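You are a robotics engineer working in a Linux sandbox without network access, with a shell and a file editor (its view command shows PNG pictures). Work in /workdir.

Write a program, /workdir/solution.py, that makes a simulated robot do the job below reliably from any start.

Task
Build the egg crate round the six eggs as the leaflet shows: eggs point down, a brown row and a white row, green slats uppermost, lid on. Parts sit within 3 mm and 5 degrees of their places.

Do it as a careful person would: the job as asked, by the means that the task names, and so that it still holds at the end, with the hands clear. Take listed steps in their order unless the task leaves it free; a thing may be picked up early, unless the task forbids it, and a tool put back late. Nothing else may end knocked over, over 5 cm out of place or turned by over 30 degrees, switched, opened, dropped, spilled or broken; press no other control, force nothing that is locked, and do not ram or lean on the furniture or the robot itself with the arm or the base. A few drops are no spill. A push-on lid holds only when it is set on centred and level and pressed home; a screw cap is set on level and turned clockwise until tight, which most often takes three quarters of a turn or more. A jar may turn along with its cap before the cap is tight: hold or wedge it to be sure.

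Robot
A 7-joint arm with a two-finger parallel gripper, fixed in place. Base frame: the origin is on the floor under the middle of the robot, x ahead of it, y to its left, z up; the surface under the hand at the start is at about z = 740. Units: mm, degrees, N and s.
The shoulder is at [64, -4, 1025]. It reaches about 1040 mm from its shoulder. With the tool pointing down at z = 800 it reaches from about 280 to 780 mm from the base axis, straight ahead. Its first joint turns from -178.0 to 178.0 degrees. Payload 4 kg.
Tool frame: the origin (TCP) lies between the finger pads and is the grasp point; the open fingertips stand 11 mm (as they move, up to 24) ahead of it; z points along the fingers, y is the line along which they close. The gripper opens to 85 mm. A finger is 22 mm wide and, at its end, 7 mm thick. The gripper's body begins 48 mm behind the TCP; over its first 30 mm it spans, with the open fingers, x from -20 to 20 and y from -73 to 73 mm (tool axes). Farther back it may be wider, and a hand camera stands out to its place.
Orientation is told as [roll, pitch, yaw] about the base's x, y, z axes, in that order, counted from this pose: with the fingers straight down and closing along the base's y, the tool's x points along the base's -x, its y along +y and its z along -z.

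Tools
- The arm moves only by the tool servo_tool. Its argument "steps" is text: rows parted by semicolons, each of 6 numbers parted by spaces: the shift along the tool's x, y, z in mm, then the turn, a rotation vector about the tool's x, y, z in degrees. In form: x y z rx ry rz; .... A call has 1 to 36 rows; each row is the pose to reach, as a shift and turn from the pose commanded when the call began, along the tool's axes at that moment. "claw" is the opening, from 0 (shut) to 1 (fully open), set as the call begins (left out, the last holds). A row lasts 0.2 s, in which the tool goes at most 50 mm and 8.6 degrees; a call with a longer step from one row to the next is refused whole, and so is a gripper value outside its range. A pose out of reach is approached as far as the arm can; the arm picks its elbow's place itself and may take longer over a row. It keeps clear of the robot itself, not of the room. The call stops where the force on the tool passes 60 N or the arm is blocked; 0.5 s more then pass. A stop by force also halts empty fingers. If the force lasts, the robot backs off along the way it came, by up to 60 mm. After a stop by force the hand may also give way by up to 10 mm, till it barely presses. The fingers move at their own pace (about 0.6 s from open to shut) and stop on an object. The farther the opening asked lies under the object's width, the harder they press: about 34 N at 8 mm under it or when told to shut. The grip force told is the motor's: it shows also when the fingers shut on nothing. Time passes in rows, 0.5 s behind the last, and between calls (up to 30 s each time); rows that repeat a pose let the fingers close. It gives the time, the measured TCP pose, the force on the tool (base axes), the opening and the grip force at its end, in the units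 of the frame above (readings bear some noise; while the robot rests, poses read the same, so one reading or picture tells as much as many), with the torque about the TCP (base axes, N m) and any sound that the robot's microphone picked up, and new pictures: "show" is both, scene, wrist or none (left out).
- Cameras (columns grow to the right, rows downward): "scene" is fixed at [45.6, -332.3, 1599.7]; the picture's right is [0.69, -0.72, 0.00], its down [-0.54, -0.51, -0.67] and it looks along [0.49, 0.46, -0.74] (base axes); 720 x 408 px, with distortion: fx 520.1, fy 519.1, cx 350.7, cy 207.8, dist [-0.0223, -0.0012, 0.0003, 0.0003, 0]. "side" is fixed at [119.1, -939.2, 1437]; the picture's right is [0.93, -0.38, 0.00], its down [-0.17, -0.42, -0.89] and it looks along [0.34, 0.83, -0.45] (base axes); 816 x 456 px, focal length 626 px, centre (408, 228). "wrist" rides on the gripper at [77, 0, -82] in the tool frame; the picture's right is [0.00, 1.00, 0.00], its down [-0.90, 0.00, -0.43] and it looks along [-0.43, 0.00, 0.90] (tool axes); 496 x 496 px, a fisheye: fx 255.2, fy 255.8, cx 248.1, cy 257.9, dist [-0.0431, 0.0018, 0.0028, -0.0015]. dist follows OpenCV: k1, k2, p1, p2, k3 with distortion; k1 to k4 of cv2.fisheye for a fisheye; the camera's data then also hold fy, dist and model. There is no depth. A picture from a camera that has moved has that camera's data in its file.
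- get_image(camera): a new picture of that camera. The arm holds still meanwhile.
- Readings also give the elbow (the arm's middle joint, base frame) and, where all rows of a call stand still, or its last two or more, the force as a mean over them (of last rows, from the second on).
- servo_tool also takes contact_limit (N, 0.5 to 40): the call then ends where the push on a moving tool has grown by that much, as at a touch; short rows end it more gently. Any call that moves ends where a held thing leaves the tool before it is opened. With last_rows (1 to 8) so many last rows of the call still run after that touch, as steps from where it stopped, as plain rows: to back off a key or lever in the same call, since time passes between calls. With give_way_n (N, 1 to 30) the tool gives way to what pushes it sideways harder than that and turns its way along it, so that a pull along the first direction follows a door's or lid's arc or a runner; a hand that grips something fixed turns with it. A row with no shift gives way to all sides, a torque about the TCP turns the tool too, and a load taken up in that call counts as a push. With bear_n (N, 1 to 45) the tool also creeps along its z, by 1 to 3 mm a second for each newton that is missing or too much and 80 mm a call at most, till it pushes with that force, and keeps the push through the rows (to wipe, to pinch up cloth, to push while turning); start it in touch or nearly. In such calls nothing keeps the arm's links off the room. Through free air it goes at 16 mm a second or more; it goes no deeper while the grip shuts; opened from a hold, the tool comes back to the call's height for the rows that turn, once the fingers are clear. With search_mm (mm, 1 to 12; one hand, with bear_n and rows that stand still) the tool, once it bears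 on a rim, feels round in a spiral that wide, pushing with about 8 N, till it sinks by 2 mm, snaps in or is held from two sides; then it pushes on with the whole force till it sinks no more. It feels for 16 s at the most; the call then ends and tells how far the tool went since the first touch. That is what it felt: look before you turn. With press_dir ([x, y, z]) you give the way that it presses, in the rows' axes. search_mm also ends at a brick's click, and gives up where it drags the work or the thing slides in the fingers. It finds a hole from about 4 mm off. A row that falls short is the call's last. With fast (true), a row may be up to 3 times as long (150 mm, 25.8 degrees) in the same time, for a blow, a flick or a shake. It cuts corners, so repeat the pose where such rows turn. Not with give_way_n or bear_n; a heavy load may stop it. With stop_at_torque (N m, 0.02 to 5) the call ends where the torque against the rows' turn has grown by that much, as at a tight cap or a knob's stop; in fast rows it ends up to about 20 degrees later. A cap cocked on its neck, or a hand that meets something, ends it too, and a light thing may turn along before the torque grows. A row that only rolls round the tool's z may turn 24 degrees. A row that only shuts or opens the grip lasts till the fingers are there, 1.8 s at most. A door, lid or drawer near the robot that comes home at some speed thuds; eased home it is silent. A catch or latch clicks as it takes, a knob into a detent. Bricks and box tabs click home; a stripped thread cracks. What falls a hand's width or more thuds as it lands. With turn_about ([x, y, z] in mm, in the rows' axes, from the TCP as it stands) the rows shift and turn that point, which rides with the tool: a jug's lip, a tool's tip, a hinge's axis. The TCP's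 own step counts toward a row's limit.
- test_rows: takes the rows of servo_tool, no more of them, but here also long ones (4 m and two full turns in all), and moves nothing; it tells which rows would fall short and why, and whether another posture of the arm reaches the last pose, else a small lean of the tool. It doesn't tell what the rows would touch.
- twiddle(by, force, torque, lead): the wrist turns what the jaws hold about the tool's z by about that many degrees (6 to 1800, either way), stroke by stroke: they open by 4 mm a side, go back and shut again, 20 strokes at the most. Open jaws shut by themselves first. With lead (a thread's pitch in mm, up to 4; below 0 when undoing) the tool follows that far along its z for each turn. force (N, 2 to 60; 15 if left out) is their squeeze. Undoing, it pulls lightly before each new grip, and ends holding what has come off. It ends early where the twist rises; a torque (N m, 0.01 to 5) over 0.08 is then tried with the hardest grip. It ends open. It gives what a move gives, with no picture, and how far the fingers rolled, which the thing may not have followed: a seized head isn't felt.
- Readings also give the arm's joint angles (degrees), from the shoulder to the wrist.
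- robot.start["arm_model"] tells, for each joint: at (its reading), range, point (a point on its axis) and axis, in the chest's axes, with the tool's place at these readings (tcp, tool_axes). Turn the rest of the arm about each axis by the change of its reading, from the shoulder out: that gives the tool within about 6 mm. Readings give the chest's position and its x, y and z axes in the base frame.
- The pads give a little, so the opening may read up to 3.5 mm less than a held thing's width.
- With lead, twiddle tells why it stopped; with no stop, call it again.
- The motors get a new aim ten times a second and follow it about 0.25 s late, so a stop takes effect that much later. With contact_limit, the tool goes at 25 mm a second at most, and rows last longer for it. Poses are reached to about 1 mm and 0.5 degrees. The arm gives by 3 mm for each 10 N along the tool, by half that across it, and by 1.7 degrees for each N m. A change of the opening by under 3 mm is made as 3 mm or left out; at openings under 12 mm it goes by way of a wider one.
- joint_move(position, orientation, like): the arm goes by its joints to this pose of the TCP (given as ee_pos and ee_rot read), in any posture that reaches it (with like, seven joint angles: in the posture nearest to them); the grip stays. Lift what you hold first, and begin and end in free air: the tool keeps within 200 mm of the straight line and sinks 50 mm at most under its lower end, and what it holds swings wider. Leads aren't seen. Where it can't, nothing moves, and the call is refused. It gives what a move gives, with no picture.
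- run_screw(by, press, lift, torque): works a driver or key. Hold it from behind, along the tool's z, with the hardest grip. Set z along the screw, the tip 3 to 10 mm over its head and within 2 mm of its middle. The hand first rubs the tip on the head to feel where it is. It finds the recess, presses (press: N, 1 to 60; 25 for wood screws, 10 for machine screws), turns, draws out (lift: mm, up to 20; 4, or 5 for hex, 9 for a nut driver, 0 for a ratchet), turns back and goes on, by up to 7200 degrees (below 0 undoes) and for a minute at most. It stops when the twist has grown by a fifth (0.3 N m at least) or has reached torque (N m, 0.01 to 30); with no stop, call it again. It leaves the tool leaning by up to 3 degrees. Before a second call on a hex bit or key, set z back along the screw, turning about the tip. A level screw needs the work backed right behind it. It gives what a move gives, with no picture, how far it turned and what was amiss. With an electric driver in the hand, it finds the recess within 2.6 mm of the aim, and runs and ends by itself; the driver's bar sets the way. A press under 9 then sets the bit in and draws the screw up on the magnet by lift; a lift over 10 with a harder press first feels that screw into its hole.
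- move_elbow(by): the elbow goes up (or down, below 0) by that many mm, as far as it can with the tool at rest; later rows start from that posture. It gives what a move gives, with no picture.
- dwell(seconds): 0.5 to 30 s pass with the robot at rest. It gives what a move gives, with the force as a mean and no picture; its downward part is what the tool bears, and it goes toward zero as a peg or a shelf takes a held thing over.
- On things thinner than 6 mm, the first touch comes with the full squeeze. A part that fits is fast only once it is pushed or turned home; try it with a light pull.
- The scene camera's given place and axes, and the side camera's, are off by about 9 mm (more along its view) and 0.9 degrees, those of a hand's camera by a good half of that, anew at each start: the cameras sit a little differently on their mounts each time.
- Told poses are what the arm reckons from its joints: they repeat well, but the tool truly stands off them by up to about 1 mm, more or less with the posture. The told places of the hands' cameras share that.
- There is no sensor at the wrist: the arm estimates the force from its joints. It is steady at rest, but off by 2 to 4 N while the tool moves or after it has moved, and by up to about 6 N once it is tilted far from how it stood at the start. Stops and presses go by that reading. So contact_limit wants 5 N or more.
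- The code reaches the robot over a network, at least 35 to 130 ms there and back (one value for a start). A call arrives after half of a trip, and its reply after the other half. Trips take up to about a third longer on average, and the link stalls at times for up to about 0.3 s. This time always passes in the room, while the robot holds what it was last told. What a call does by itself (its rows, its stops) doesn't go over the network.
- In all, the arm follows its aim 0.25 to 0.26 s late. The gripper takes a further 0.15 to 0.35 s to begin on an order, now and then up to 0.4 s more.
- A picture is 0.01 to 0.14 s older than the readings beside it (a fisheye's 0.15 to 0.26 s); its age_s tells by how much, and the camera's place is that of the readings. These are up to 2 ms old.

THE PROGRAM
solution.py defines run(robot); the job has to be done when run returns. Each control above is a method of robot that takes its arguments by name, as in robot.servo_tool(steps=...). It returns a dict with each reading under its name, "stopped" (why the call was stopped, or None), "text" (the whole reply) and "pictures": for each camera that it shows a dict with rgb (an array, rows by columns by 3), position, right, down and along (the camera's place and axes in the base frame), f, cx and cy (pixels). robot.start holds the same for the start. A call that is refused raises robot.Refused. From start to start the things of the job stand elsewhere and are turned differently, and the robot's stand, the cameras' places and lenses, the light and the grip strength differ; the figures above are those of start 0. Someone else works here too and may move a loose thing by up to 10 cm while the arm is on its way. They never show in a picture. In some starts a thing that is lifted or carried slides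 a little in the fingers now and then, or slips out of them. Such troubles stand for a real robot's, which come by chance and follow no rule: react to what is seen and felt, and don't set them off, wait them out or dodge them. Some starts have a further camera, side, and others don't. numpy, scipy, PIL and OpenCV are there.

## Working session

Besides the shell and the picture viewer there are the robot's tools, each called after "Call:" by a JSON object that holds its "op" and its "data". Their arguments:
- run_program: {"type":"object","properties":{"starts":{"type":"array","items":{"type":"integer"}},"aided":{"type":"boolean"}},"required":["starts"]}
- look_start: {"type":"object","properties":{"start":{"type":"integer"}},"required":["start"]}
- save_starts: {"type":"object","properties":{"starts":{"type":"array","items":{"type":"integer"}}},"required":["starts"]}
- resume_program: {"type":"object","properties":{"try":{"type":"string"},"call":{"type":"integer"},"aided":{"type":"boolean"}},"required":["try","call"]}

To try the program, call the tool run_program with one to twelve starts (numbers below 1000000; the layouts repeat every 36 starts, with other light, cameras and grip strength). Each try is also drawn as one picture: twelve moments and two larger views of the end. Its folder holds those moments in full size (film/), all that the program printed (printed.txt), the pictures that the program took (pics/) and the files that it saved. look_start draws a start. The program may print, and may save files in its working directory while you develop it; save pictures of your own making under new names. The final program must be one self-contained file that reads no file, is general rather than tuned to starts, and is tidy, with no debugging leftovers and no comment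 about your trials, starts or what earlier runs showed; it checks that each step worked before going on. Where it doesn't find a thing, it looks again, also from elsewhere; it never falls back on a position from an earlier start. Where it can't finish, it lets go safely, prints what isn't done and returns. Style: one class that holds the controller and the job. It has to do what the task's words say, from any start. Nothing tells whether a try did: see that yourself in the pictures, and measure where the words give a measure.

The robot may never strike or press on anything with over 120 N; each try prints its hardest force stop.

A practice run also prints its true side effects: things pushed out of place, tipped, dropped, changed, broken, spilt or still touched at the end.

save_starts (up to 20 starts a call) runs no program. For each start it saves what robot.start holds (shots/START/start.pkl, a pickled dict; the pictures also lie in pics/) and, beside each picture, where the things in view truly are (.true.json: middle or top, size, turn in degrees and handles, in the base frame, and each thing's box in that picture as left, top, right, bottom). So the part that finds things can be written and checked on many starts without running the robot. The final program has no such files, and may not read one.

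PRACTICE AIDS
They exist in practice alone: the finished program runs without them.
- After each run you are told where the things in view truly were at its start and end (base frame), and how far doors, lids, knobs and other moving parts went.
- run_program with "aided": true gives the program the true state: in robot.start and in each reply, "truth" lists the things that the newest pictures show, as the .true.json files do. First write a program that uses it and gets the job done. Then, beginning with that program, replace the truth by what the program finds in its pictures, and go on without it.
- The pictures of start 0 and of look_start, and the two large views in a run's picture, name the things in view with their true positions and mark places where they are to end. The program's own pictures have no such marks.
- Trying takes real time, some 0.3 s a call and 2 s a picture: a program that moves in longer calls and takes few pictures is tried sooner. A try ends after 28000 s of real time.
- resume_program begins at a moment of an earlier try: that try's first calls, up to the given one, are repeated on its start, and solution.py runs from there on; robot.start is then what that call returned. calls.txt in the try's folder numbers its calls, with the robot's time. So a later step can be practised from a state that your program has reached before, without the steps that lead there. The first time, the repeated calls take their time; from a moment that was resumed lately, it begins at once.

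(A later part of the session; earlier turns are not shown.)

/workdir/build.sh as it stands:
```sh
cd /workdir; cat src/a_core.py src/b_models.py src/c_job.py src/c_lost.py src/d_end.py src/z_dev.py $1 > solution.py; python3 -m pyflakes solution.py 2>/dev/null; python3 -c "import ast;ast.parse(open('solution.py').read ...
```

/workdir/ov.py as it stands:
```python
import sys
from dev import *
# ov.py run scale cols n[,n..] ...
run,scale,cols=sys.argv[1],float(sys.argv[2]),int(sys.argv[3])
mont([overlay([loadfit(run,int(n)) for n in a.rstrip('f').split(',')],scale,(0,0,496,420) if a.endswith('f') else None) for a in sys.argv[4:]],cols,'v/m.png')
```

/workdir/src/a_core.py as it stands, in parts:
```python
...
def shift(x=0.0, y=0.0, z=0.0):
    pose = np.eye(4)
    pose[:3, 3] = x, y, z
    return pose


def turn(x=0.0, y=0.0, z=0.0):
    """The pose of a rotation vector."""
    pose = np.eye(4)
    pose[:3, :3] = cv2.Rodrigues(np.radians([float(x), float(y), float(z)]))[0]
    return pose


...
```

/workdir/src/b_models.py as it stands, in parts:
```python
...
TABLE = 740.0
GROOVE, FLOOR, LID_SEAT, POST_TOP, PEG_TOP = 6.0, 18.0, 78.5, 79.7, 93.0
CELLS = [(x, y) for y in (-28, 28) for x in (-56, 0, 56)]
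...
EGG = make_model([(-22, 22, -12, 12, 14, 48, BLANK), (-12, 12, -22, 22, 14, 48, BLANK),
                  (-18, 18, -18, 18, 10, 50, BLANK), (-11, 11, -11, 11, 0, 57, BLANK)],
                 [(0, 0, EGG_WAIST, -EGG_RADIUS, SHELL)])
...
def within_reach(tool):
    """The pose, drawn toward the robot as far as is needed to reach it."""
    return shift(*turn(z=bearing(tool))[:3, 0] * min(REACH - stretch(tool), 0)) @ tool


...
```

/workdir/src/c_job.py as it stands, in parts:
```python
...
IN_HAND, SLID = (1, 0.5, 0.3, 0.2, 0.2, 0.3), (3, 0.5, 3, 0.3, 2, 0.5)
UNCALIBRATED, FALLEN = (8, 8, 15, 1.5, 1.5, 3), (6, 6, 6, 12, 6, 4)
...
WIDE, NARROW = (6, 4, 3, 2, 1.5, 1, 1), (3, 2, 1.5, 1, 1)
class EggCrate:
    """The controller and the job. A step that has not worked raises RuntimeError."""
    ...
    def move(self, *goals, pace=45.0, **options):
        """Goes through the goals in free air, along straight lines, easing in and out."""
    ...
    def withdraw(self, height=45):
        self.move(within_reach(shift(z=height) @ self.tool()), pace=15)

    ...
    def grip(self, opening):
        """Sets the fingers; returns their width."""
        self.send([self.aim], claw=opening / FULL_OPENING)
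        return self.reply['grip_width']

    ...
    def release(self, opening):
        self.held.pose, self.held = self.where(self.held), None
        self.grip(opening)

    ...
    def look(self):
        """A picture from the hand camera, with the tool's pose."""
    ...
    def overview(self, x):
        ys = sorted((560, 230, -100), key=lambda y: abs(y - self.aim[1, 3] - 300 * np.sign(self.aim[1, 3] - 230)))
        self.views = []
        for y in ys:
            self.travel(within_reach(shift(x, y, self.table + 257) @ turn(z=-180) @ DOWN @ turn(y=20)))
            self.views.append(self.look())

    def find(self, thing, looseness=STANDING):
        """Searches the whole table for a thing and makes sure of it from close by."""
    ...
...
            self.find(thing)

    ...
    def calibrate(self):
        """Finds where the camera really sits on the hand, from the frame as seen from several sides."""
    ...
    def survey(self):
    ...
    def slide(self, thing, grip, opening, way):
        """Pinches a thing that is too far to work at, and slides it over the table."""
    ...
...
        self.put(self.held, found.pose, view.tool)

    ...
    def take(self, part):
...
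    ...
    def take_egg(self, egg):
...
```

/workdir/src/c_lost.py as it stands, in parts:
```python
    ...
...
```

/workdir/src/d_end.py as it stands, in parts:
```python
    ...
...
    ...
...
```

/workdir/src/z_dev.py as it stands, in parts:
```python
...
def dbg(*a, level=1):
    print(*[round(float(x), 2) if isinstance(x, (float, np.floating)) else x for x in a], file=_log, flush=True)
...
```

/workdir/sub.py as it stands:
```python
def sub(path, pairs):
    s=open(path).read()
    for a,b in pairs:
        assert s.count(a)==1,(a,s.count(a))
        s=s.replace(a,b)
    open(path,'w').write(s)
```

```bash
        target = middle - 0.25 * distance * turn(z=yaw)[:3, 0]
        poses = [self.viewpoint(target, distance, yaw - 180, lean) for lean in range(20, 60, 5)]
        self.travel(within_reach(next((pose for pose in poses if stretch(pose) < REACH - 20), poses[-1])))
        return self.look()

    def measure(self, thing, views, looseness, guess=None, spreads=NARROW):
        """Fits a thing to views; returns its pose and how well it fits. Nothing is noted."""
        start = self.where(thing, views[0].tool) if guess is None else guess
        pivot = shift(*inv(thing.pose)[:3, 3]) if thing is self.held else shift(z=thing.pivot)
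        shots = []
        for view in views:
            camera = inv(view.tool @ self.mount)
            model = self.shape(thing, inv(camera @ start)[:3, 3])
            solids = [(view.hand, view.tool)] + self.others(thing, view.tool)
            shots.append((view, model if thing.signed else unsigned(model), camera, [(m, camera @ p) for m, p in solids]))

        def moved(numbers):
            return start @ pivot @ step_pose(numbers) @ inv(pivot)

        result = fit(lambda x: [(view, model, camera @ moved(x), solids) for view, model, camera, solids in shots],
                     looseness, spreads)
        dbg_fit(self, thing, shots, moved(result.numbers), result)
        return Record(pose=moved(result.numbers), change=result.numbers, share=result.share, count=result.count)

    def sweep(self, thing, views, guess, span, swing, cell):
        """Searches round a guess for a thing, leaving out where the frame, the racks and the tray stand."""
        taken = [(bulk(self.shape(t)), t.pose) for t in self.things
                 if t.signed and t is not thing and t.pose is not None]
        shots = [(v, v.tool @ self.mount, [(v.hand, v.tool)] + taken) for v in views]
        pose, score = search(shots, self.shape(thing), guess, span, swing, cell)
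        dbg('sweep', thing.name, pose[:3, 3], heading(pose), score)
        return pose

    def refit(self, thing, view, looseness=STANDING, spreads=NARROW):
        """Finds a thing that stands by itself in a view. Returns how far off it was, or None."""
        found = self.measure(thing, [view], looseness, spreads=spreads)
        if found.share < 0.55:
            guess = self.sweep(thing, [view], self.level(thing.pose), 130, 35, 2.0)
            found = max(found, self.measure(thing, [view], looseness, guess, WIDE), key=lambda f: f.share * (f.count > 40))
        if found.share < 0.4 or found.count < 40:
            return None
        off = norm(carry(found.pose, thing.model.points) - carry(thing.pose, thing.model.points)).max()
        thing.pose = found.pose if thing.fallen else self.level(found.pose, found.pose[2, 3] - self.table)
        if off > 8: dbg('MOVED', thing.name, off, thing.pose[:3, 3], self.reply['time_s'])
        return off

    def overview(self, x):
        ys = sorted((560, 230, -100), key=lambda y: abs(y - self.aim[1, 3] - 300 * np.sign(self.aim[1, 3] - 230)))
        self.views = []
        for y in ys:
            self.travel(within_reach(shift(x, y, self.table + 257) @ turn(z=-180) @ DOWN @ turn(y=20)))
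            self.views.append(self.look())

    def find(self, thing, looseness=STANDING):
        """Searches the whole table for a thing and makes sure of it from close by."""
        for x in (None, 560, 400):
            if x:
                self.overview(x)
            thing.pose = self.sweep(thing, self.views, shift(620, 280, self.table) @ turn(z=thing.yaw), 560, thing.swing, 4.0)
            view = self.watch(thing, 270)
            guesses = [shift(z=z) @ thing.pose for z in {-looseness[2], 0, looseness[2]}]
            found = max((self.measure(thing, [view], looseness, guess, WIDE) for guess in guesses), key=lambda f: f.share)
            thing.pose = found.pose
            if self.refit(thing, view, looseness, WIDE) is not None:
                return
        thing.pose = None
        raise RuntimeError(f'the {thing.name} is not to be seen')

    def locate(self, thing):
        """Looks at a thing where it was, and searches for it if it is not there."""
        if thing.pose is None or self.refit(thing, self.watch(thing, 300)) is None:
            self.find(thing)

    def hover(self, thing, pose, **options):
        """Goes to pose(), which depends on where a thing is, and follows the thing if it has been moved.

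        Returns the picture from there.
        """
        for _ in range(5):
            self.travel(pose(), **options)
            view = self.look()
            off = self.refit(thing, view)
            if off is not None and off < 5:
                return view
            if off is None or off > 15:
                self.locate(thing)
        raise RuntimeError(f'the {thing.name} cannot be made out')

    def calibrate(self):
        """Finds where the camera really sits on the hand, from the frame as seen from several sides."""
        frame = self.frame
        corners = np.array([(x, y, z) for x, y in PEGS for z in (FLOOR, 50)])
        self.mount = self.mount @ shift(z=frame.pose[2, 3] - self.table)
        frame.pose = self.level(frame.pose)
        sights = []
        for yaw, lean in (-180, 25), (-180, 0), (-100, 30), (-90, 0), (-15, 0), (-15, -20):
            self.travel(within_reach(self.viewpoint(carry(frame.pose, [0, 0, FLOOR]), 230, yaw, lean)))
            view = self.look()
            found = self.measure(frame, [view], UNCALIBRATED, self.sweep(frame, [view], frame.pose, 130, 35, 2.0), WIDE)
            if found.share > 0.55:
                frame.pose = self.level(found.pose)
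                sights.append((view.tool, inv(view.tool @ self.mount) @ found.pose))

        def misses(x):
            stand = frame.pose @ shift(*x[6:9]) @ turn(z=x[9])
            return np.ravel([carry(tool @ self.mount @ step_pose(x[:6]) @ seen, corners) - carry(stand, corners)
                             for tool, seen in sights])

        result = least_squares(misses, np.zeros(10)) if len(sights) >= 5 else None
        if result: dbg('calib', result.x, 'rms', np.sqrt((result.fun.reshape(len(sights), -1) ** 2).mean(1)))
        if result is None or result.fun.std() > 0.45:
            raise RuntimeError('the pictures of the frame do not agree')
        self.mount = self.mount @ step_pose(result.x[:6])
        frame.pose = frame.pose @ shift(*result.x[6:9]) @ turn(z=result.x[9])
        self.table = frame.pose[2, 3]

    def survey(self):
        self.grip(0)
        self.overview(476)
        self.find(self.frame, UNCALIBRATED)
        self.calibrate()
        for thing in (self.tray, self.short_rack, self.long_rack, self.lid):
            self.find(thing)
        self.sort_eggs()

    def sort_eggs(self):
        """Gives the three brownest eggs the near row and the others the far one."""
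        for distance in (300, 350, 400, 270):
            view = self.watch(self.tray, distance)
            if self.refit(self.tray, view) is None:
                self.find(self.tray)
                continue
            camera = view.tool @ self.mount
            spots = np.array([carry(self.where(egg), [(x, y, EGG_WAIST + 10) for x in (-6, 0, 6) for y in (-6, 0, 6)])
                              for egg in self.eggs])
            if hidden(spots.reshape(-1, 3), camera[:3, 3], [(view.hand, view.tool)]).any():
                continue
            colours = np.median(sample(view.image, project(view, carry(inv(camera), spots))), 1)
            blue = colours[:, 2] / colours[:, 0]
            order = np.argsort(blue)
            dbg('eggs', blue)
            if np.diff(blue[order]).argmax() == 2:
                self.eggs = [self.eggs[i] for i in order]
                for egg, cell, colour in zip(self.eggs, CELLS, ['brown'] * 3 + ['white'] * 3):
                    egg.name, egg.place = f'{colour} egg', shift(*cell, EGG_FOOT)
                return
        raise RuntimeError('brown and white eggs cannot be told apart')

    # ------------------------------------------------------------ bringing things within reach

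    def slide(self, thing, grip, opening, way):
        """Pinches a thing that is too far to work at, and slides it over the table."""
        dbg('SLIDE', thing.name, way)
        self.hover(thing, lambda: shift(z=45) @ thing.pose @ grip, claw=opening / FULL_OPENING)
        self.creep(thing.pose @ grip, contact_limit=10)
        try:
            self.grip(0)
            self.move(shift(*way) @ self.aim, pace=10)
        finally:
            self.grip(opening)
        thing.pose = shift(*way) @ thing.pose
        self.withdraw()

    def draw_frame_near(self):
        """Slides the frame toward the robot by a post, if the arm would not reach over its far side."""
        far = self.frame.pose @ shift(0, 60, 100) @ grip_pose(0, 15, 15, 6)
        if stretch(far) > REACH - 5:
            way = turn(z=bearing(far))[:2, 0] * (REACH - 15 - stretch(far))
            self.slide(self.frame, shift(88, -60) @ grip_pose(0, POST_TOP - 14, 0, 20), 34, way)

    def draw_rack_near(self, rack):
        """Slides a rack a little toward the robot by the nearest part in it."""
        first = min(self.members(rack)[1:], key=lambda part: part.pose[1, 3])
        grip = self.choose_grip(first)
        if grip is None:
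            raise RuntimeError(f'the {rack.name} is out of reach')
        self.slide(rack, inv(rack.pose) @ self.pick_pose(first, *grip), 18, -38 * rack.pose[:2, 1])

    def draw_lid_near(self):
        """Slides the lid under a fingertip to the table's near side and along it, until its handle is within reach."""
        lid = self.lid
        x, y = lid.pose[:2, 3]
        path = [(u - x, 10) for u in np.arange(x - 20, 365, -10)]
        turning = path[-1] if path else (0, 0)
        path += [(turning[0], v) for v in range(0, -200, -10)]
        goal = next((way for way in path if self.choose_lid_grip(shift(*way) @ lid.pose, 15)), path[-1])
        yaw = bearing(lid.pose) + 180 - heading(lid.pose)
        inside = 1 / np.abs(turn(z=yaw)[:2, 0] / [87, 59]).max()
        touches = [turn(z=yaw) @ grip_pose(inside, LID_THICKNESS + 11 * np.sin(np.radians(lean)), lean, 0)
                   for lean in range(15, 65, 5)]
        touch = next((t for t in touches if stretch(shift(z=45) @ lid.pose @ t) < REACH - 10), touches[-1])
        dbg('SLIDE lid', goal, lid.pose[:3, 3], heading(lid.pose), np.degrees(np.arccos(-touch[2, 2])))
        self.hover(lid, lambda: shift(z=45) @ lid.pose @ touch, claw=0)
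        pressed = shift(z=-5) @ lid.pose @ touch
        self.creep(pressed)
        dbg('  pressed', step_between(pressed, self.tool()), self.reply['ft_force'])
        if goal[1] < 10:
            self.creep(shift(*turning) @ pressed, row=10)
        self.creep(shift(*goal) @ pressed, row=10)
        dbg('  dragged', step_between(self.aim, self.tool()), self.reply['ft_force'])
        lid.pose = shift(*goal) @ lid.pose
        self.withdraw()
        self.locate(lid)

    # ------------------------------------------------------------ setting things in

    def tool_at(self, place, height):
        """The tool pose that holds the held thing this high over its place in the frame."""
        return self.frame.pose @ shift(z=height) @ place @ inv(self.held.pose)

    def height_over(self, place):
        return (self.where(self.held) - self.frame.pose @ place)[2, 3]

    def wiggle(self, centre, radius):
        """Slides the held thing round a spiral and back to its middle, so that it finds its way in."""
        angles = np.radians(36 * np.arange(1, 26))
        radii = radius * np.minimum(0.4 + angles / (3 * np.pi), 1)
        self.send([shift(r * np.cos(a), r * np.sin(a)) @ centre for r, a in zip(radii, angles)] + [centre] * 2)

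    def work_in(self, place, rim):
        """Lowers the held thing past a rim in short steps, wiggling it wherever it bears on something."""
        height, end, radii = rim + 1.5, rim - 7, [1.0, 1.6, 2.4, 3.2]
        self.move(self.tool_at(place, height))
        while True:
            goal = max(height - 4, end)
            self.creep(self.tool_at(place, goal))
            height = self.height_over(place)
            dbg('work', round(goal, 1), 'at', step_between(self.frame.pose @ shift(z=goal) @ place, self.where(self.held)), 'F', self.reply['ft_force'], self.reply['torque'])
            if height - goal > 1.2:
                if not radii:
                    raise RuntimeError('it does not go in')
                self.wiggle(self.tool_at(place, height - 2), radii.pop(0))
                height = self.height_over(place)
                dbg('wiggled', height)
            elif goal == end:
                return

    def lower(self, place, height, slack=4):
        """Lowers the held thing to this height over its place, or till it stands."""
        for _ in range(3):
            self.creep(self.tool_at(place, height), contact_limit=12)
            dbg('down', step_between(self.frame.pose @ place, self.where(self.held)), self.reply['ft_force'])
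            if self.height_over(place) < max(height, 0) + slack:
                return
            dbg('CAUGHT', self.held.name, self.height_over(place))
            self.wiggle(self.tool_at(place, self.height_over(place) - 1), 0.8)
        raise RuntimeError('it does not go down')

    def check_grip(self, view, looseness=IN_HAND, spreads=NARROW):
        """Measures how the held thing sits in the fingers."""
        found = self.measure(self.held, [view], looseness, spreads=spreads)
        if found.share < 0.25:
            raise RuntimeError('it does not sit in the fingers as it should')
        self.put(self.held, found.pose, view.tool)

    def sight(self, place, height):
        """Holds the thing over its place and measures both in one picture."""
        self.check_grip(self.hover(self.frame, lambda: self.tool_at(place, height)))

    def leave(self, opening):
        """Lets go of the thing at its place, backs off, and checks in a picture that it sits there."""
        thing = self.held
        thing.fallen = True
        self.release(opening)
        thing.pose = self.frame.pose @ thing.place
        self.withdraw()
        view = self.look()
        self.refit(self.frame, view)
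        found = self.measure(thing, [view], SET_IN, self.frame.pose @ thing.place, WIDE)
        dbg('LEFT', thing.name, found.change, found.share, found.count); dbg_truth(self, view)
        if found.share < 0.35 or norm(found.change[:2]) > 2.8 or found.change[2] > 5:
            raise RuntimeError('it does not sit at its place')
        self.tick_off(thing)

    def tick_off(self, thing):
        thing.parent, thing.pose, thing.fallen, thing.done = self.frame, thing.place, False, True

    def centre_in_hand(self, thing):
        """The shut fingers have drawn the thing into their middle plane."""
        thing.pose[1, 3] = 0
        lean = np.degrees(np.arctan2(thing.pose[2, 0], -thing.pose[0, 0]))
        thing.pose[:3, :3] = inv(DOWN @ turn(y=-lean))[:3, :3]

    def free_spot(self, xs, ys):
        """Of these spots on the table, the one farthest from the frame, the racks and the tray."""
        taken = np.concatenate([carry(t.pose, t.model.points) for t in self.things if t.signed and t.pose is not None])
        spots = [shift(x, y, self.table) for x in xs for y in ys]
        return max(spots, key=lambda spot: norm((taken - spot[:3, 3])[:, :2] * [1, 0.7]).min())

    def set_down(self):
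        """Stands the held part or lid on the table and opens the fingers round it."""
        thing = self.held
        spot = self.free_spot((360, 420), range(-100, 500, 40)) @ ACROSS
        self.travel(shift(z=20) @ spot @ inv(thing.pose))
        self.creep(shift(z=-4) @ spot @ inv(thing.pose), contact_limit=12)
        dbg('set down', step_between(spot, self.where(thing)), self.reply['ft_force'])
        self.release(thing.width + 10)
        thing.pose, thing.fallen = self.level(thing.pose), False
        self.withdraw(25)

    # ------------------------------------------------------------ dividers and slats

    def pick_pose(self, part, lean, roll, along):
        """The tool pose for gripping a part that stands, tipped sideways by roll."""
        tipped = self.where(part) @ shift(z=4) @ turn(x=roll) @ shift(z=-4)
        return tipped @ grip_pose(along, part.top - 11, lean, part.width)

    def choose_grip(self, part):
        """The mildest lean, roll and place along the part with which the arm reaches it."""
        rolls = (0, 4, 8) if part.parent else (0,)
        grips = [(lean, roll, part.along) for roll in rolls for lean in range(15, part.steepest + 1, 5)]
        grips += [(lean, roll, part.model.high[:, 0].max() - 35) for roll in rolls for lean in range(15, 46, 5)]
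        return next((grip for grip in grips if stretch(shift(z=45) @ self.pick_pose(part, *grip)) < REACH - 1), None)

    def take(self, part):
        """Takes a part that stands in its rack or on the table. Returns whether the grip is fit for setting it in."""
        rack = part.parent
        if rack and self.choose_grip(part) is None:
            self.draw_rack_near(rack)
        if self.choose_grip(part) is None:
            raise RuntimeError('it is out of reach')
        lean, roll, along = grip = self.choose_grip(part)
        dbg('GRIP', part.name, grip)
        for height in (40,) if rack else (25, 15):
            def above():
                return shift(z=height) @ self.pick_pose(part, *grip)

            if rack:
                found = self.measure(part, [self.hover(rack, above, claw=18 / FULL_OPENING)], IN_SLOT)
            else:
                self.travel(above(), claw=18 / FULL_OPENING)
                found = self.measure(part, [self.look()], STANDING, spreads=WIDE)
            if found.share < 0.4:
                part.fallen = True
                raise RuntimeError('it is not where it stood')
            self.put(part, found.pose)
        pick = self.pick_pose(part, *grip)
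        self.put(part, pick @ inv(grip_pose(along, part.top - 11, lean, part.width)))
        up = self.where(part)[:3, 2]
        self.move(shift(*15 * up) @ pick)
        self.seize(part, pick, part.width)
        self.centre_in_hand(part)
        self.move(shift(*14 * up) @ pick, shift(*14 * up) @ shift(z=31) @ pick, pace=15)
        self.check_grip(self.look())
        return along == part.along

    def set_part(self, part):
        if part.fallen:
            self.pick_up_fallen(part)
        if self.held or not self.take(part):
            self.set_down()
            self.take(part)
        place = part.place
        rim = part.rim - place[2, 3]
        self.sight(place, 100 - place[2, 3])
        self.sight(place, rim + 6)
        self.work_in(place, rim)
        self.lower(place, part.gap or -2)
        self.leave(12)

    # ------------------------------------------------------------ eggs

    def egg_grip(self, egg):
        """The grip, and the egg's pose at its place, for fingers that close along a diagonal of the cell.

        The hand leans no more than reach demands, and never toward a post.
        """
        x, y = egg.place[:2, 3]
        places = [shift(x, y, EGG_FOOT) @ turn(z=facing) for facing in (-135, -45, 45, 135)]
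        places = [p for p in places if x == 0 or (p[0, 0] * x < 0 and p[1, 0] * y < 0)]
        for lean in range(0, 31, 6):
            slant = np.sin(np.radians(lean))
            grip = shift(z=EGG_WAIST) @ DOWN @ turn(y=lean) @ shift(z=6 - 11 * slant - tip_length(egg.width))
            place = min(places, key=lambda p: stretch(self.frame.pose @ p @ grip))
            if max(stretch(shift(z=65) @ self.facing_robot(egg) @ grip),
                   stretch(shift(z=95) @ self.frame.pose @ place @ grip)) < REACH - 3:
                dbg('GRIP', egg.name, lean, heading(place))
                return grip, place
        raise RuntimeError('it is out of reach')

    def facing_robot(self, egg):
        pose = shift(*self.where(egg)[:3, 3])
        return pose @ turn(z=bearing(pose) + 180)

    def seize_egg(self, egg, pick):
        """Grips an egg gently by its waist and lifts it."""
        self.move(shift(z=20) @ pick)
        self.seize(egg, pick, egg.width, egg.width - 5)
        egg.pose[:3, 3] -= carry(egg.pose, [0, 0, EGG_WAIST]) * [0, 1, 0]
        self.move(shift(z=65) @ pick, pace=15)
        self.check_grip(self.look())

    def take_egg(self, egg):
        grip, egg.place = self.egg_grip(egg)
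        view = self.hover(self.tray, lambda: shift(z=45) @ self.facing_robot(egg) @ grip, claw=58 / FULL_OPENING)
        found = self.measure(egg, [view], (2, 2, 0.2, 0.01, 0.01, 0.01))
        if found.share < 0.35:
            egg.fallen = True
            raise RuntimeError('it is not in its nest')
        self.put(egg, found.pose)
        self.put(egg, self.facing_robot(egg))
        self.seize_egg(egg, self.where(egg) @ grip)

    def set_egg(self, egg):
        if egg.fallen:
            self.pick_up_fallen_egg(egg)
            self.nest(egg)
        self.take_egg(egg)
        self.sight(egg.place, 95)
        self.sight(egg.place, 35)
        self.move(self.tool_at(egg.place, 12))
        self.lower(egg.place, 0, slack=8)
        self.leave(egg.width + 7)

    # ------------------------------------------------------------ the lid

    def lid_grip(self, lean, skew, along):
        return shift(along) @ turn(z=skew) @ grip_pose(0, 10 + 11 * np.sin(np.radians(lean)), lean, self.lid.width)

    def choose_lid_grip(self, pose, margin=5):
        """The mildest lean, skew and place along the handle with which the arm reaches a lid at this pose."""
        grips = sorted(product(range(15, 36, 5), range(-25, 26, 5), (0, 10)), key=lambda grip: np.abs(grip).sum())
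        return next((grip for grip in grips if stretch(shift(z=50) @ pose @ self.lid_grip(*grip)) < REACH - margin), None)

    def take_lid(self):
        """Lifts the lid by its handle; fingers that come askew turn it as they shut."""
        lid = self.lid
        lid.pose = min(lid.pose, lid.pose @ turn(z=180), key=lambda pose: stretch(pose @ self.lid_grip(30, 0, 0)))
        if self.choose_lid_grip(lid.pose) is None:
            self.draw_lid_near()
        if self.choose_lid_grip(lid.pose) is None:
            raise RuntimeError('it is still out of reach')
        lean, skew, along = self.choose_lid_grip(lid.pose)
        dbg('GRIP lid', lean, skew, along)
        grip = self.lid_grip(lean, skew, along)
        self.hover(lid, lambda: shift(z=50) @ lid.pose @ grip, claw=50 / FULL_OPENING)
        pick = lid.pose @ grip
        self.move(shift(z=28) @ pick)
        lid.pose = pick @ inv(self.lid_grip(lean, 0, along))
        self.seize(lid, pick, lid.width)
        self.centre_in_hand(lid)
        self.move(shift(z=50) @ pick, pace=15)
        self.check_grip(self.look(), SLID, WIDE)

    def set_lid(self, lid):
        self.take_lid()
        self.sight(lid.place @ shift(x=130), 45)
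        self.move(self.tool_at(lid.place, 32))
        self.check_grip(self.look(), SLID, WIDE)
        self.work_in(lid.place, PEG_TOP - LID_SEAT)
        self.lower(lid.place, -2, slack=8)
        lid.fallen = True
        self.release(lid.width + 14)
        self.withdraw(30)
        self.press_lid()

    def press_lid(self):
        """Presses on the handle with the shut fingers; their height tells whether the lid is home."""
        lid = self.lid
        top = self.frame.pose @ lid.place @ grip_pose(0, HANDLE_TOP, 0, 0)
        self.move(shift(z=15) @ top, claw=0)
        self.creep(shift(z=-12) @ top)
        proud = (self.tool() - top)[2, 3]
        dbg('pressed', step_between(top, self.tool()), self.reply['ft_force'])
        self.withdraw(60)
        view = self.watch(self.frame, 330)
        found = self.measure(lid, [view], SET_IN, self.frame.pose @ lid.place, WIDE)
        dbg('LEFT', lid.name, found.change, found.share, found.count); dbg_truth(self, view)
        if abs(proud) > 2.5 or found.share < 0.5:
            raise RuntimeError('it does not sit at its place')
        self.tick_off(lid)

E
cat > src/d_end.py <<'E'
    # ------------------------------------------------------------ the whole job

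    def put_back(self):
        if self.held.model is EGG:
            self.nest(self.held)
        else:
            self.set_down()

    def recover(self, thing):
        """After a step that went wrong: frees the hand and finds everything that the step needs anew."""
        self.withdraw()
        if self.held:
            self.put_back()
        self.grip(0)
        for base in (thing.home[0] or thing, self.frame):
            if not base.fallen:
                self.locate(base)
        if thing.fallen:
            self.refind(thing)

    def attempt(self, step, thing):
        """Brings a thing to its place, trying again when something goes wrong."""
        dbg('=====', thing.name, self.reply['time_s'])
        for tries in range(8):
            try:
                if tries:
                    self.recover(thing)
                if not thing.done:
                    self.draw_frame_near()
                    step(thing)
                return
            except RuntimeError as trouble:
                dbg('TROUBLE', thing.name, trouble, self.reply['time_s'], self.reply['ee_pos']); dbg_after(self, thing)
                print(f'The {thing.name}: {trouble}.')
        raise RuntimeError(f'the {thing.name} could not be set in')

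    def build(self):
        for tries in range(3, 0, -1):
            try:
                self.survey()
                break
            except RuntimeError as trouble:
                dbg('TROUBLE survey', trouble)
                if tries == 1:
                    raise
                print(f'Looking again: {trouble}.')
        steps = [(self.set_part, self.dividers), (self.set_egg, self.eggs), (self.set_part, self.slats),
                 (self.set_lid, [self.lid])]
        for step, things in steps:
            for thing in things:
                self.attempt(step, thing)

    def give_up(self, reason):
        """Puts down what is held, takes the hand away and tells what is not done."""
        missing = [t.name for t in self.dividers + self.eggs + self.slats + [self.lid] if not t.done]
        print(f'Stopped: {reason}. Not set in: {", ".join(missing)}.')
        dbg('FAILED', reason)
        try:
            if self.held:
                self.withdraw()
                self.put_back()
            self.withdraw(120)
        except RuntimeError as trouble:
            print(f'The hand could not be cleared: {trouble}.')


def run(robot):
    job = EggCrate(robot)
    try:
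        job.build()
        print('The crate is built and its lid is on.')
    except RuntimeError as trouble:
        job.give_up(trouble)
E
cat > src/c_lost.py <<'E'
    # ------------------------------------------------------------ things that have fallen

    def refind(self, thing):
        views = self.views_round(thing)
        parent, pose = thing.home
        if parent and self.measure(thing, views, IN_SLOT, parent.pose @ pose).share > 0.5:
            thing.parent, thing.pose, thing.fallen = parent, pose, False
            return
        raise RuntimeError('it is not to be seen')

    def views_round(self, thing):
        """Pictures from three sides of the spot under where a thing was last."""
        spot = self.level(self.where(thing), 15)
        views = []
        for side, lean in (-55, 55), (0, 30), (55, 55):
            yaw = bearing(spot) + side
            self.travel(within_reach(self.viewpoint(spot[:3, 3] - 50 * turn(z=yaw)[:3, 0], 280, yaw - 180, lean)))
            views.append(self.look())
        return views

    def nest(self, egg):
        raise RuntimeError('no nest')

E
python3 - <<'E'
from sub import sub
sub('src/a_core.py',[
("""    the numbers, their standard errors and, for each entry of the scene, the
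    share of its visible edge points that found an edge and their count.
""","""    the numbers, the share of the visible edge points that found an edge, and
    their count.
"""),
("""    hits = np.split(trust * (np.abs(target - slope @ change) < 0.8), np.cumsum([len(t.index) for t in tracks])[:-1])
    return Record(numbers=numbers, errors=np.sqrt(np.diag(np.linalg.inv(normal))),
                  shares=[h.sum() / max(len(h), 1) for h in hits], counts=[len(h) for h in hits])
""","""    hits = trust * (np.abs(target - slope @ change) < 0.8)
    return Record(numbers=numbers, share=hits.sum() / max(len(hits), 1), count=len(hits))
"""),
("def search(shots, model, guess, span, yaws, cell):","def search(shots, model, guess, span, swing, cell):"),
("""    for yaw in yaws:
""","""    step = np.degrees(1.5 * cell / norm(model.points[:, :2]).max())
    for yaw in step * np.arange(-(swing // step), swing // step + 1):
"""),
])
sub('src/b_models.py',[
("EGG_FOOT, EGG_RADIUS, EGG_WAIST, EGG_HEIGHT = 8.0, 21.5, 33.0, 56.5\n","EGG_FOOT, EGG_RADIUS, EGG_WAIST, EGG_HEIGHT = 8.0, 21.5, 33.0, 56.5\nEGG_PIVOT = 19.5  # an egg in a hole tilts about the point this far above its tip\n")])
sub('src/z_dev.py',[
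("""def dbg_fit(job, thing, view, model, pose, solids, r):
    _n[1] += 1
    dbg('  fit', _n[1], 'view', view.n, thing.name, r.numbers, 'share %.2f/%d' % (r.shares[0], r.counts[0]))
    v = Record(**{k: x for k, x in vars(view).items() if k not in ('image', 'rgb')})
    if not _os.path.exists('view%04d.png' % view.n): cv2.imwrite('view%04d.png' % view.n, view.rgb[..., ::-1])
    _pk.dump((thing.name, v, model, pose, [(Record(low=m.low, high=m.high), p) for m, p in solids], job.mount), open('fit%04d.pkl' % _n[1], 'wb'))
""","""def dbg_fit(job, thing, shots, pose, r):
    if not _log: return
    dbg('  fit', _n[1] + 1, 'view', shots[0][0].n, thing.name, r.numbers, 'share %.2f/%d' % (r.share, r.count))
    if len(shots) > 1: return
    for view, model, camera, solids in shots:
        _n[1] += 1
        v = Record(**{k: x for k, x in vars(view).items() if k not in ('image', 'rgb')})
        if not _os.path.exists('view%04d.png' % view.n): cv2.imwrite('view%04d.png' % view.n, view.rgb[..., ::-1])
        _pk.dump((thing.name, v, model, camera @ pose, [(Record(low=m.low, high=m.high), p) for m, p in solids], job.mount), open('fit%04d.pkl' % _n[1], 'wb'))
def dbg_truth(job, view):
    out = []
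    for t in view.truth or []:
        c = carry(inv(job.frame.pose), t['centre'])
        if abs(c[0]) < 100 and abs(c[1]) < 72 and 'frame' not in t['name']: out.append('%s %.1f %.1f %.1f t%s' % (t['name'], *c, t.get('tilt')))
    if out: dbg('   IN', '; '.join(out))
def dbg_state(job, name, **more):
    _pk.dump(({k: v for k, v in vars(job).items() if k not in ('robot', 'views', 'reply')}, more), open(name, 'wb'))
"""),
("    tr = reply.get('truth')\n","    tr = view.truth = reply.get('truth')\n"),
])
E
sed -i 's#src/c_job.py src/z_dev.py#src/c_job.py src/c_lost.py src/d_end.py src/z_dev.py#' build.sh && sed -i 's/TROUBLE|SOUND|FAILED|SLIDE|LATE/TROUBLE|SOUND|FAILED|SLIDE|LATE|MOVED|CAUGHT|FOUND/' st.sh && sh build.sh; sed -n 1,30p src/z_dev.py | head -8; cat x1.py | head -30
```

```text
import pickle as _pk, os as _os
np.set_printoptions(suppress=True, linewidth=200, precision=2)
_log = open('dbg.txt', 'w'); _n = [0, 0, 0]
def dbg(*a, level=1):
    print(*[round(float(x), 2) if isinstance(x, (float, np.floating)) else x for x in a], file=_log, flush=True)
def dbg_call(job):

def run(robot):
    j=EggCrate(robot)
    rng=np.random.default_rng(0)
    res={}
    def note(k): 
        e=step_between(j.aim,j.tool()); w=j.tool()[:3,3]-j.aim[:3,3]
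        res.setdefault(k,[]).append(np.r_[e,j.reply['ft_force']])
    for trial in range(8):
        yaw=(-90,-180)[trial%2]
        P=shift(620+rng.uniform(-40,40),240+rng.uniform(-40,40),930)@turn(z=yaw+rng.uniform(-10,10))@DOWN@turn(y=15)
        for name,row,n in (('r0.25',0.25,20),('r0.5',0.5,10),('r1.2',1.2,5),('r2.4',2.4,3),('r5',5,2),('one1.2',1.2,1),('one2',2,1),('one3',3,1)):
            Q=shift(*rng.uniform(-15,15,3))@P@turn(*rng.uniform(-2,2,3))
            poses,_=j.leg(j.aim,Q,j.reply['joint angles'][6],45)
            j.send(poses+[Q],claw=0); note('long')
            A=j.aim
            j.send([shift(z=-row*i)@A for i in range(1,n+1)]); note(name)
        j.robot.dwell(seconds=2); 
        j.send([j.aim]); note('dwell')
        for i in range(6):
            j.send([shift(z=-1.2)@j.aim]); note('seq1.2_%d'%(i//2))
        for i in range(4):
            j.send([shift(z=-1.2)@j.aim@shift(y=0.4*(-1)**i)]); note('zig')
    for k,v in res.items():
        v=np.array(v); print(k,len(v),'mean',v[:,:6].mean(0),'sd',v[:,:6].std(0),'max',np.abs(v[:,:6]).max(0))
    _pk.dump(res,open('res.pkl','wb'))
```

```bash
cd /workdir && python3 - <<'E'
from sub import sub
sub('src/d_end.py',[("""        for base in (thing.home[0] or thing, self.frame):
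            if not base.fallen:
                self.locate(base)
""","""        if self.frame.pose is None:
            self.find(self.frame)
        source = thing.home[0] or thing
        if not source.fallen:
            self.locate(source)
""")])
E
cat > x3.py <<'E'

def run(robot):
    j=EggCrate(robot)
    try:
        j.grip(0); j.overview(476); j.find(j.frame, UNCALIBRATED); j.calibrate(); j.find(j.long_rack); j.find(j.lid)
        j.attempt(j.set_lid, j.lid)
    except RuntimeError as e: j.give_up(e)
E
sh build.sh x3.py
```

```text
(no output)
```

Call:
{"op": "run_program", "data": {"starts": [14,3,13]}}

```text
start 14: the program ran to its end; ended at 163 s after 75 calls; force stops 0; side effects: none; picture: runs/014_start14/film.png
truly, at the start (base frame, mm): egg crate frame middle [605.0, 233.0, 786.0], turned -88.0 degrees; long slat middle [534.0, 480.0, 763.0], turned -99.0 degrees; short slat middle [526.0, 45.0, 763.0], turned -90.0 degrees; long slat middle [577.0, 474.0, 763.0], turned -99.0 degrees; short slat middle [570.0, 45.0, 763.0], turned -90.0 degrees; long slat middle [621.0, 467.0, 763.0], turned -99.0 degrees; short slat middle [614.0, 45.0, 763.0], turned -90.0 degrees; long slat middle [664.0, 461.0, 763.0], turned -99.0 degrees; short slat middle [658.0, 44.0, 763.0], turned -90.0 degrees; long divider middle [708.0, 454.0, 762.0], turned -99.0 degrees; cross divider middle [702.0, 44.0, 762.0], turned -90.0 degrees; cross divider middle [746.0, 44.0, 762.0], turned -90.0 degrees; brown egg middle [588.0, -86.0, 776.0], turned -127.0 degrees; brown egg middle [649.0, -131.0, 776.0], turned -127.0 degrees; brown egg middle [710.0, -177.0, 776.0], turned -127.0 degrees; white egg middle [542.0, -146.0, 776.0],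 turned -127.0 degrees
truly, at the end (base frame, mm): egg crate frame middle [605.0, 234.0, 786.0], turned -88.0 degrees; long slat middle [534.0, 480.0, 763.0], turned -99.0 degrees; short slat middle [526.0, 45.0, 763.0], turned -90.0 degrees; long slat middle [577.0, 474.0, 763.0], turned -99.0 degrees; short slat middle [570.0, 45.0, 763.0], turned -90.0 degrees; long slat middle [621.0, 467.0, 763.0], turned -99.0 degrees; short slat middle [614.0, 45.0, 763.0], turned -90.0 degrees; long slat middle [664.0, 461.0, 763.0], turned -99.0 degrees; short slat middle [658.0, 44.0, 763.0], turned -90.0 degrees; long divider middle [708.0, 454.0, 762.0], turned -99.0 degrees; cross divider middle [702.0, 44.0, 762.0], turned -90.0 degrees; cross divider middle [746.0, 44.0, 762.0], turned -90.0 degrees; brown egg middle [588.0, -86.0, 776.0], turned -127.0 degrees; brown egg middle [649.0, -131.0, 776.0], turned -127.0 degrees; brown egg middle [710.0, -177.0, 776.0], turned -127.0 degrees; white egg middle [542.0, -146.0, 776.0], turned -127.0 degrees
The lid: it does not sit in the fingers as it should.

start 3: the program ran to its end; ended at 119 s after 57 calls; force stops 0; side effects: none; picture: runs/014_start3/film.png
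truly, at the start (base frame, mm): egg crate frame middle [655.0, 249.0, 786.0], turned -115.0 degrees; long slat middle [478.0, 475.0, 763.0], turned -89.0 degrees; short slat middle [508.0, 43.0, 763.0], turned -92.0 degrees; long slat middle [522.0, 476.0, 763.0], turned -89.0 degrees; short slat middle [552.0, 41.0, 763.0], turned -92.0 degrees; long slat middle [566.0, 477.0, 763.0], turned -89.0 degrees; short slat middle [596.0, 39.0, 763.0], turned -92.0 degrees; long slat middle [610.0, 478.0, 763.0], turned -89.0 degrees; short slat middle [640.0, 38.0, 763.0], turned -92.0 degrees; long divider middle [654.0, 479.0, 762.0], turned -89.0 degrees; cross divider middle [684.0, 36.0, 762.0], turned -92.0 degrees; cross divider middle [728.0, 34.0, 762.0], turned -92.0 degrees; brown egg middle [642.0, -107.0, 776.0], turned -81.0 degrees; brown egg middle [717.0, -95.0, 776.0], turned -81.0 degrees; brown egg middle [792.0, -83.0, 776.0], turned -81.0 degrees; white egg middle [654.0, -182.0, 776.0], turned -81.0 degrees
truly, at the end (base frame, mm): egg crate frame middle [655.0, 249.0, 786.0], turned -115.0 degrees; long slat middle [478.0, 475.0, 763.0], turned -89.0 degrees; short slat middle [508.0, 43.0, 763.0], turned -92.0 degrees; long slat middle [522.0, 476.0, 763.0], turned -89.0 degrees; short slat middle [552.0, 41.0, 763.0], turned -92.0 degrees; long slat middle [566.0, 477.0, 763.0], turned -89.0 degrees; short slat middle [596.0, 39.0, 763.0], turned -92.0 degrees; long slat middle [610.0, 478.0, 763.0], turned -89.0 degrees; short slat middle [640.0, 38.0, 763.0], turned -92.0 degrees; long divider middle [654.0, 479.0, 762.0], turned -89.0 degrees; cross divider middle [684.0, 36.0, 762.0], turned -92.0 degrees; cross divider middle [728.0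, 34.0, 762.0], turned -92.0 degrees; brown egg middle [642.0, -107.0, 776.0], turned -81.0 degrees; brown egg middle [717.0, -95.0, 776.0], turned -81.0 degrees; brown egg middle [792.0, -83.0, 776.0], turned -81.0 degrees; white egg middle [654.0, -182.0, 776.0], turned -81.0 degrees

start 13: the program ran to its end; ended at 123 s after 56 calls; force stops 0; side effects: none; picture: runs/014_start13/film.png
truly, at the start (base frame, mm): egg crate frame middle [619.0, 241.0, 786.0], turned -89.0 degrees; long slat middle [536.0, 472.0, 763.0], turned -87.0 degrees; short slat middle [545.0, 59.0, 763.0], turned -90.0 degrees; long slat middle [580.0, 474.0, 763.0], turned -87.0 degrees; short slat middle [589.0, 59.0, 763.0], turned -90.0 degrees; long slat middle [624.0, 476.0, 763.0], turned -87.0 degrees; short slat middle [633.0, 59.0, 763.0], turned -90.0 degrees; long slat middle [668.0, 479.0, 763.0], turned -87.0 degrees; short slat middle [677.0, 60.0, 763.0], turned -90.0 degrees; long divider middle [712.0, 481.0, 762.0], turned -87.0 degrees; cross divider middle [721.0, 60.0, 762.0], turned -90.0 degrees; cross divider middle [765.0, 60.0, 762.0], turned -90.0 degrees; brown egg middle [625.0, -85.0, 776.0], turned -110.0 degrees; brown egg middle [697.0, -111.0, 776.0], turned -110.0 degrees; brown egg middle [768.0, -136.0, 776.0], turned -110.0 degrees; white egg middle [599.0, -156.0, 776.0], turned -110.0 degrees
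truly, at the end (base frame, mm): egg crate frame middle [619.0, 241.0, 786.0], turned -90.0 degrees; long slat middle [536.0, 472.0, 763.0], turned -87.0 degrees; short slat middle [545.0, 59.0, 763.0], turned -90.0 degrees; long slat middle [580.0, 474.0, 763.0], turned -87.0 degrees; short slat middle [589.0, 59.0, 763.0], turned -90.0 degrees; long slat middle [624.0, 476.0, 763.0], turned -87.0 degrees; short slat middle [633.0, 59.0, 763.0], turned -90.0 degrees; long slat middle [668.0, 479.0, 763.0], turned -87.0 degrees; short slat middle [677.0, 60.0, 763.0], turned -90.0 degrees; long divider middle [712.0, 481.0, 762.0], turned -87.0 degrees; cross divider middle [721.0, 60.0, 762.0], turned -90.0 degrees; cross divider middle [765.0, 60.0, 762.0], turned -90.0 degrees; brown egg middle [625.0, -85.0, 776.0], turned -110.0 degrees; brown egg middle [697.0, -111.0, 776.0], turned -110.0 degrees; brown egg middle [768.0, -136.0, 776.0], turned -110.0 degrees; white egg middle [599.0, -156.0, 776.0], turned -110.0 degrees
```

```bash
cd /workdir && for s in 14 3 13; do echo "## $s"; grep calib runs/014_start$s/dbg.txt; grep -A80 '===== lid' runs/014_start$s/dbg.txt | grep -E 'SLIDE|pressed|dragged|GRIP|gripped|fit .* lid|TROUBLE|LEFT|wiggled|MOVED|set down' | cut -c1-140; done
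```

```text
## 14
calib [-1.71 -3.13  0.39  0.27 -0.33  0.06  2.09 -3.73 -0.33 -0.24] rms [0.23 0.2  0.23 0.19 0.27 0.14]
SLIDE lid (np.float64(-320.0), 10) [716.1  705.45 738.48] 162.68 35.0
  fit 19 view 13 lid [1.5  0.41 0.15 0.04 0.01 0.04] share 0.86/234
  pressed [ 4.29  0.2  -4.56 -0.11  0.3   0.02] [-0.8, -2.5, 6.8]
  dragged [ 6.89  1.79 -2.83 -0.08  0.72  0.14] [4.3, 1.5, 5.7]
  fit 20 view 14 lid [-6.02  1.29 -0.45  0.02 -0.   -3.61] share 0.91/268
MOVED lid 13.11 [399.91 712.48 738.18] 81.5
GRIP lid 35 25 0
  fit 21 view 15 lid [ 0.41  0.77 -0.   -0.01 -0.    0.09] share 0.99/159
gripped lid 16.0 42.8 [ 1.26 -0.16 -0.84 -0.01 -0.1   0.16]
  fit 22 view 16 lid [-2.14  0.21  0.44 -0.09  0.07  0.03] share 0.85/157
  fit 24 view 17 lid [ 0.76  0.03 -0.04 -0.01 -0.02 -0.01] share 0.15/154
TROUBLE lid it does not sit in the fingers as it should 100.3 [607.6, 88.6, 900.6]
set down [ 0.75 -0.44 11.34 -0.01  0.37 -0.22] [0.4, -0.3, 1.7]
  fit 25 view 18 lid [ 0.26  0.58 -1.06 -0.02  0.01 -0.38] share 0.95/268
GRIP lid 15 0 0
  fit 26 view 19 lid [ 1.31  0.87 -0.86 -0.   -0.03  0.08] share 0.96/167
gripped lid 16.0 43.7 [-0.04 -0.06 -0.62 -0.04  0.4  -0.22]
  fit 27 view 20 lid [-0.23  0.04  0.88  0.    0.03 -0.33] share 0.68/146
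  fit 29 view 21 lid [-0.04  0.03  0.1   0.03  0.01 -0.  ] share 0.77/147
  fit 30 view 22 lid [-0.2  -0.02  0.08  0.   -0.1  -0.01] share 0.86/146
pressed [ 0.66 -0.45 -1.1  -0.2   0.1  -0.26] [-6.3, -2.2, 21.6]
  fit 31 view 23 lid [-0.21  0.79 -0.5  -0.23  0.16  0.01] share 0.99/234
LEFT lid [-0.21  0.79 -0.5  -0.23  0.16  0.01] 0.99 234
## 3
calib [ 0.17  0.19  0.31  0.05 -0.03  0.07 -0.38  0.03 -0.37 -0.02] rms [0.33 0.31 0.34 0.16 0.26 0.21]
SLIDE lid (np.float64(-190.0), 0) [561.57 706.29 738.57] 159.89 20.0
  fit 19 view 13 lid [ 0.67  0.15  0.17  0.03 -0.01  0.11] share 0.87/251
  pressed [ 2.3   0.16 -5.31  0.12  0.3  -0.06] [-1.8, -1.0, 5.9]
  dragged [ 4.59 -2.83 -4.45  0.33  0.63 -0.18] [-1.4, 4.0, 4.9]
  fit 20 view 14 lid [ 1.54 -0.65 -0.54  0.02  0.    0.56] share 0.90/268
GRIP lid 25 25 0
  fit 21 view 15 lid [-0.09  0.41  0.39  0.01  0.01  0.01] share 0.95/162
gripped lid 16.0 34.0 [ 0.71  0.24 -1.19 -0.09  0.   -0.03]
  fit 22 view 16 lid [0.54 0.03 0.2  0.04 0.19 0.27] share 0.89/147
  fit 24 view 17 lid [ 0.17  0.11  0.2  -0.01  0.04 -0.1 ] share 0.91/147
  fit 25 view 18 lid [ 0.23 -0.13 -0.12 -0.06  0.3  -0.1 ] share 0.85/147
pressed [ 0.23  0.39 -0.72 -0.3   0.1  -0.12] [-7.6, -2.3, 18.8]
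  fit 26 view 19 lid [-0.19  0.2  -1.27 -0.13  0.1  -0.08] share 0.83/223
LEFT lid [-0.19  0.2  -1.27 -0.13  0.1  -0.08] 0.83 223
## 13
calib [-4.43  1.97  1.15  0.15 -0.14  0.03  4.78  0.09 -1.17 -0.01] rms [0.45 0.37 0.37 0.24 0.24 0.52]
SLIDE lid (np.float64(-300.0), 10) [710.18 704.25 738.38] 163.2 35.0
  fit 19 view 13 lid [-0.56  1.32 -0.1   0.03  0.    0.04] share 0.74/236
  pressed [ 4.78  0.22 -4.77  0.08  0.4   0.02] [-1.9, -2.3, 8.0]
  dragged [ 6.93  2.77 -3.03 -0.05  0.73  0.31] [2.8, 0.4, 7.5]
  fit 20 view 14 lid [-6.6   0.9  -0.35  0.02  0.   -3.71] share 0.91/268
MOVED lid 13.55 [416.4  710.06 737.93] 80.9
GRIP lid 35 25 0
  fit 21 view 15 lid [ 1.25  1.41 -0.61  0.02 -0.02  0.13] share 0.95/151
gripped lid 16.1 29.6 [ 0.43 -0.54 -0.63 -0.08  0.   -0.03]
  fit 22 view 16 lid [-1.44  0.41  0.54  0.07 -0.1   0.2 ] share 0.70/155
  fit 24 view 17 lid [-0.06  0.17  0.07  0.   -0.01  0.04] share 0.68/155
  fit 25 view 18 lid [-0.24 -0.06 -0.06 -0.02  0.04 -0.11] share 0.78/155
pressed [ 0.02 -0.66 -1.57 -0.4   0.1   0.2 ] [-4.3, -2.3, 20.7]
  fit 26 view 19 lid [ 0.39 -0.5  -0.04 -0.03  0.21 -0.17] share 0.75/238
LEFT lid [ 0.39 -0.5  -0.04 -0.03  0.21 -0.17] 0.75 238
```

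```bash
cd /workdir && python3 ov.py 014_start14 1.2 2 22f 23,24f
```

```text
(no output)
```

View /workdir/v/m.png

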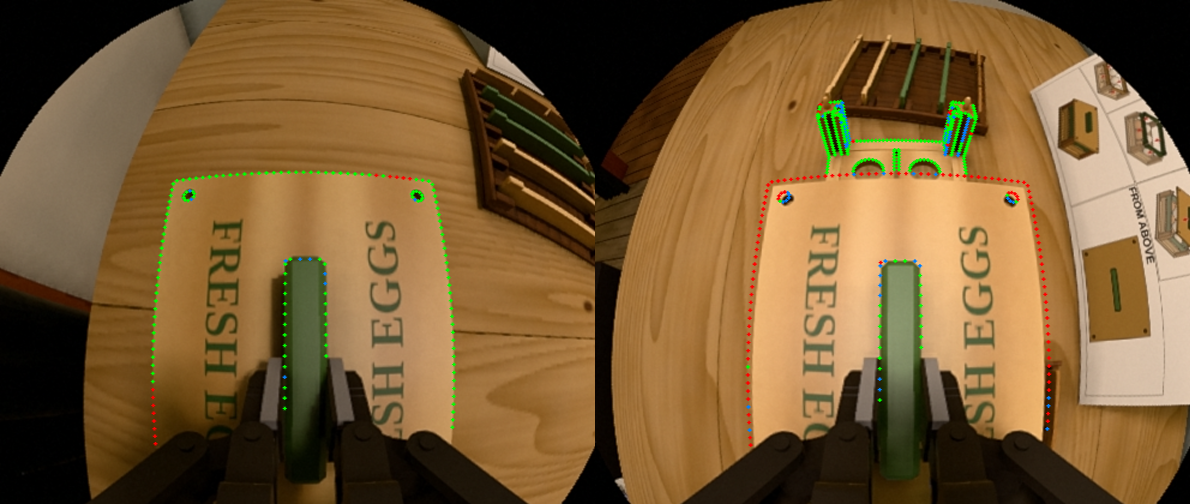

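```bash
cd /workdir && python3 - <<'E'
from sub import sub
sub('src/c_job.py',[
("""    def check_grip(self, view, looseness=IN_HAND, spreads=NARROW):
        \"\"\"Measures how the held thing sits in the fingers.\"\"\"
""","""    def check_grip(self, view):
        \"\"\"Measures how the held thing sits in the fingers. Only of the lid is enough seen to follow a slide.\"\"\"
        looseness, spreads = (SLID, WIDE) if self.held is self.lid else (IN_HAND, NARROW)
"""),
("""        self.move(shift(z=50) @ pick, pace=15)
        self.check_grip(self.look(), SLID, WIDE)""","""        self.move(shift(z=50) @ pick, pace=15)
        self.check_grip(self.look())"""),
("""        self.check_grip(self.look(), SLID, WIDE)
        self.work_in""","""        self.check_grip(self.look())
        self.work_in"""),
("abs(proud) > 2.5","abs(proud) > 3"),
])
sub('src/b_models.py',[("6.0, 18.0, 78.5, 79.7, 93.0","6.0, 18.0, 79.5, 79.7, 93.0")])
E
cat > x4.py <<'E'

def run(robot):
    j=EggCrate(robot)
    j.survey()
    rng=np.random.default_rng(int(abs(robot.start['ee_pos'][0])*10))
    picks=[j.slats[int(rng.integers(0,2))], j.dividers[int(rng.integers(1,3))], j.eggs[int(rng.integers(6))], j.slats[int(rng.integers(2,4))], j.slats[int(rng.integers(4,6))], j.dividers[0]]
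    for k,p in enumerate(picks):
        try:
            if p.model is EGG: j.take_egg(p); j.move(shift(*rng.uniform(-6,6,2),-rng.uniform(10,40))@j.aim)
            else:
                j.take(p)
                h=rng.choice([0,15,40,75])
                d=np.r_[rng.uniform(-3,3,2) if h<30 else rng.uniform(-40,40,2),h]
                j.move(within_reach(shift(*d)@j.aim@turn(y=rng.uniform(-6,6),x=rng.uniform(-4,4))))
            j.release(p.width+12); p.fallen=True
            j.withdraw(); j.grip(0); j.locate(p.home[0])
            vs=j.views_round(p)
            tr=[t for v in vs for t in v.truth]
            for v in vs: del v.image
            dbg_state(j,'drop%d.pkl'%k,views=vs,index=[i for i,t in enumerate(j.things) if t is p][0],truth=tr)
            p.pose=None
        except RuntimeError as e:
            dbg('TROUBLE',e); j.held=None; p.parent=p.pose=None; j.grip(60); j.withdraw()
E
sh build.sh x4.py
```

```text
(no output)
```

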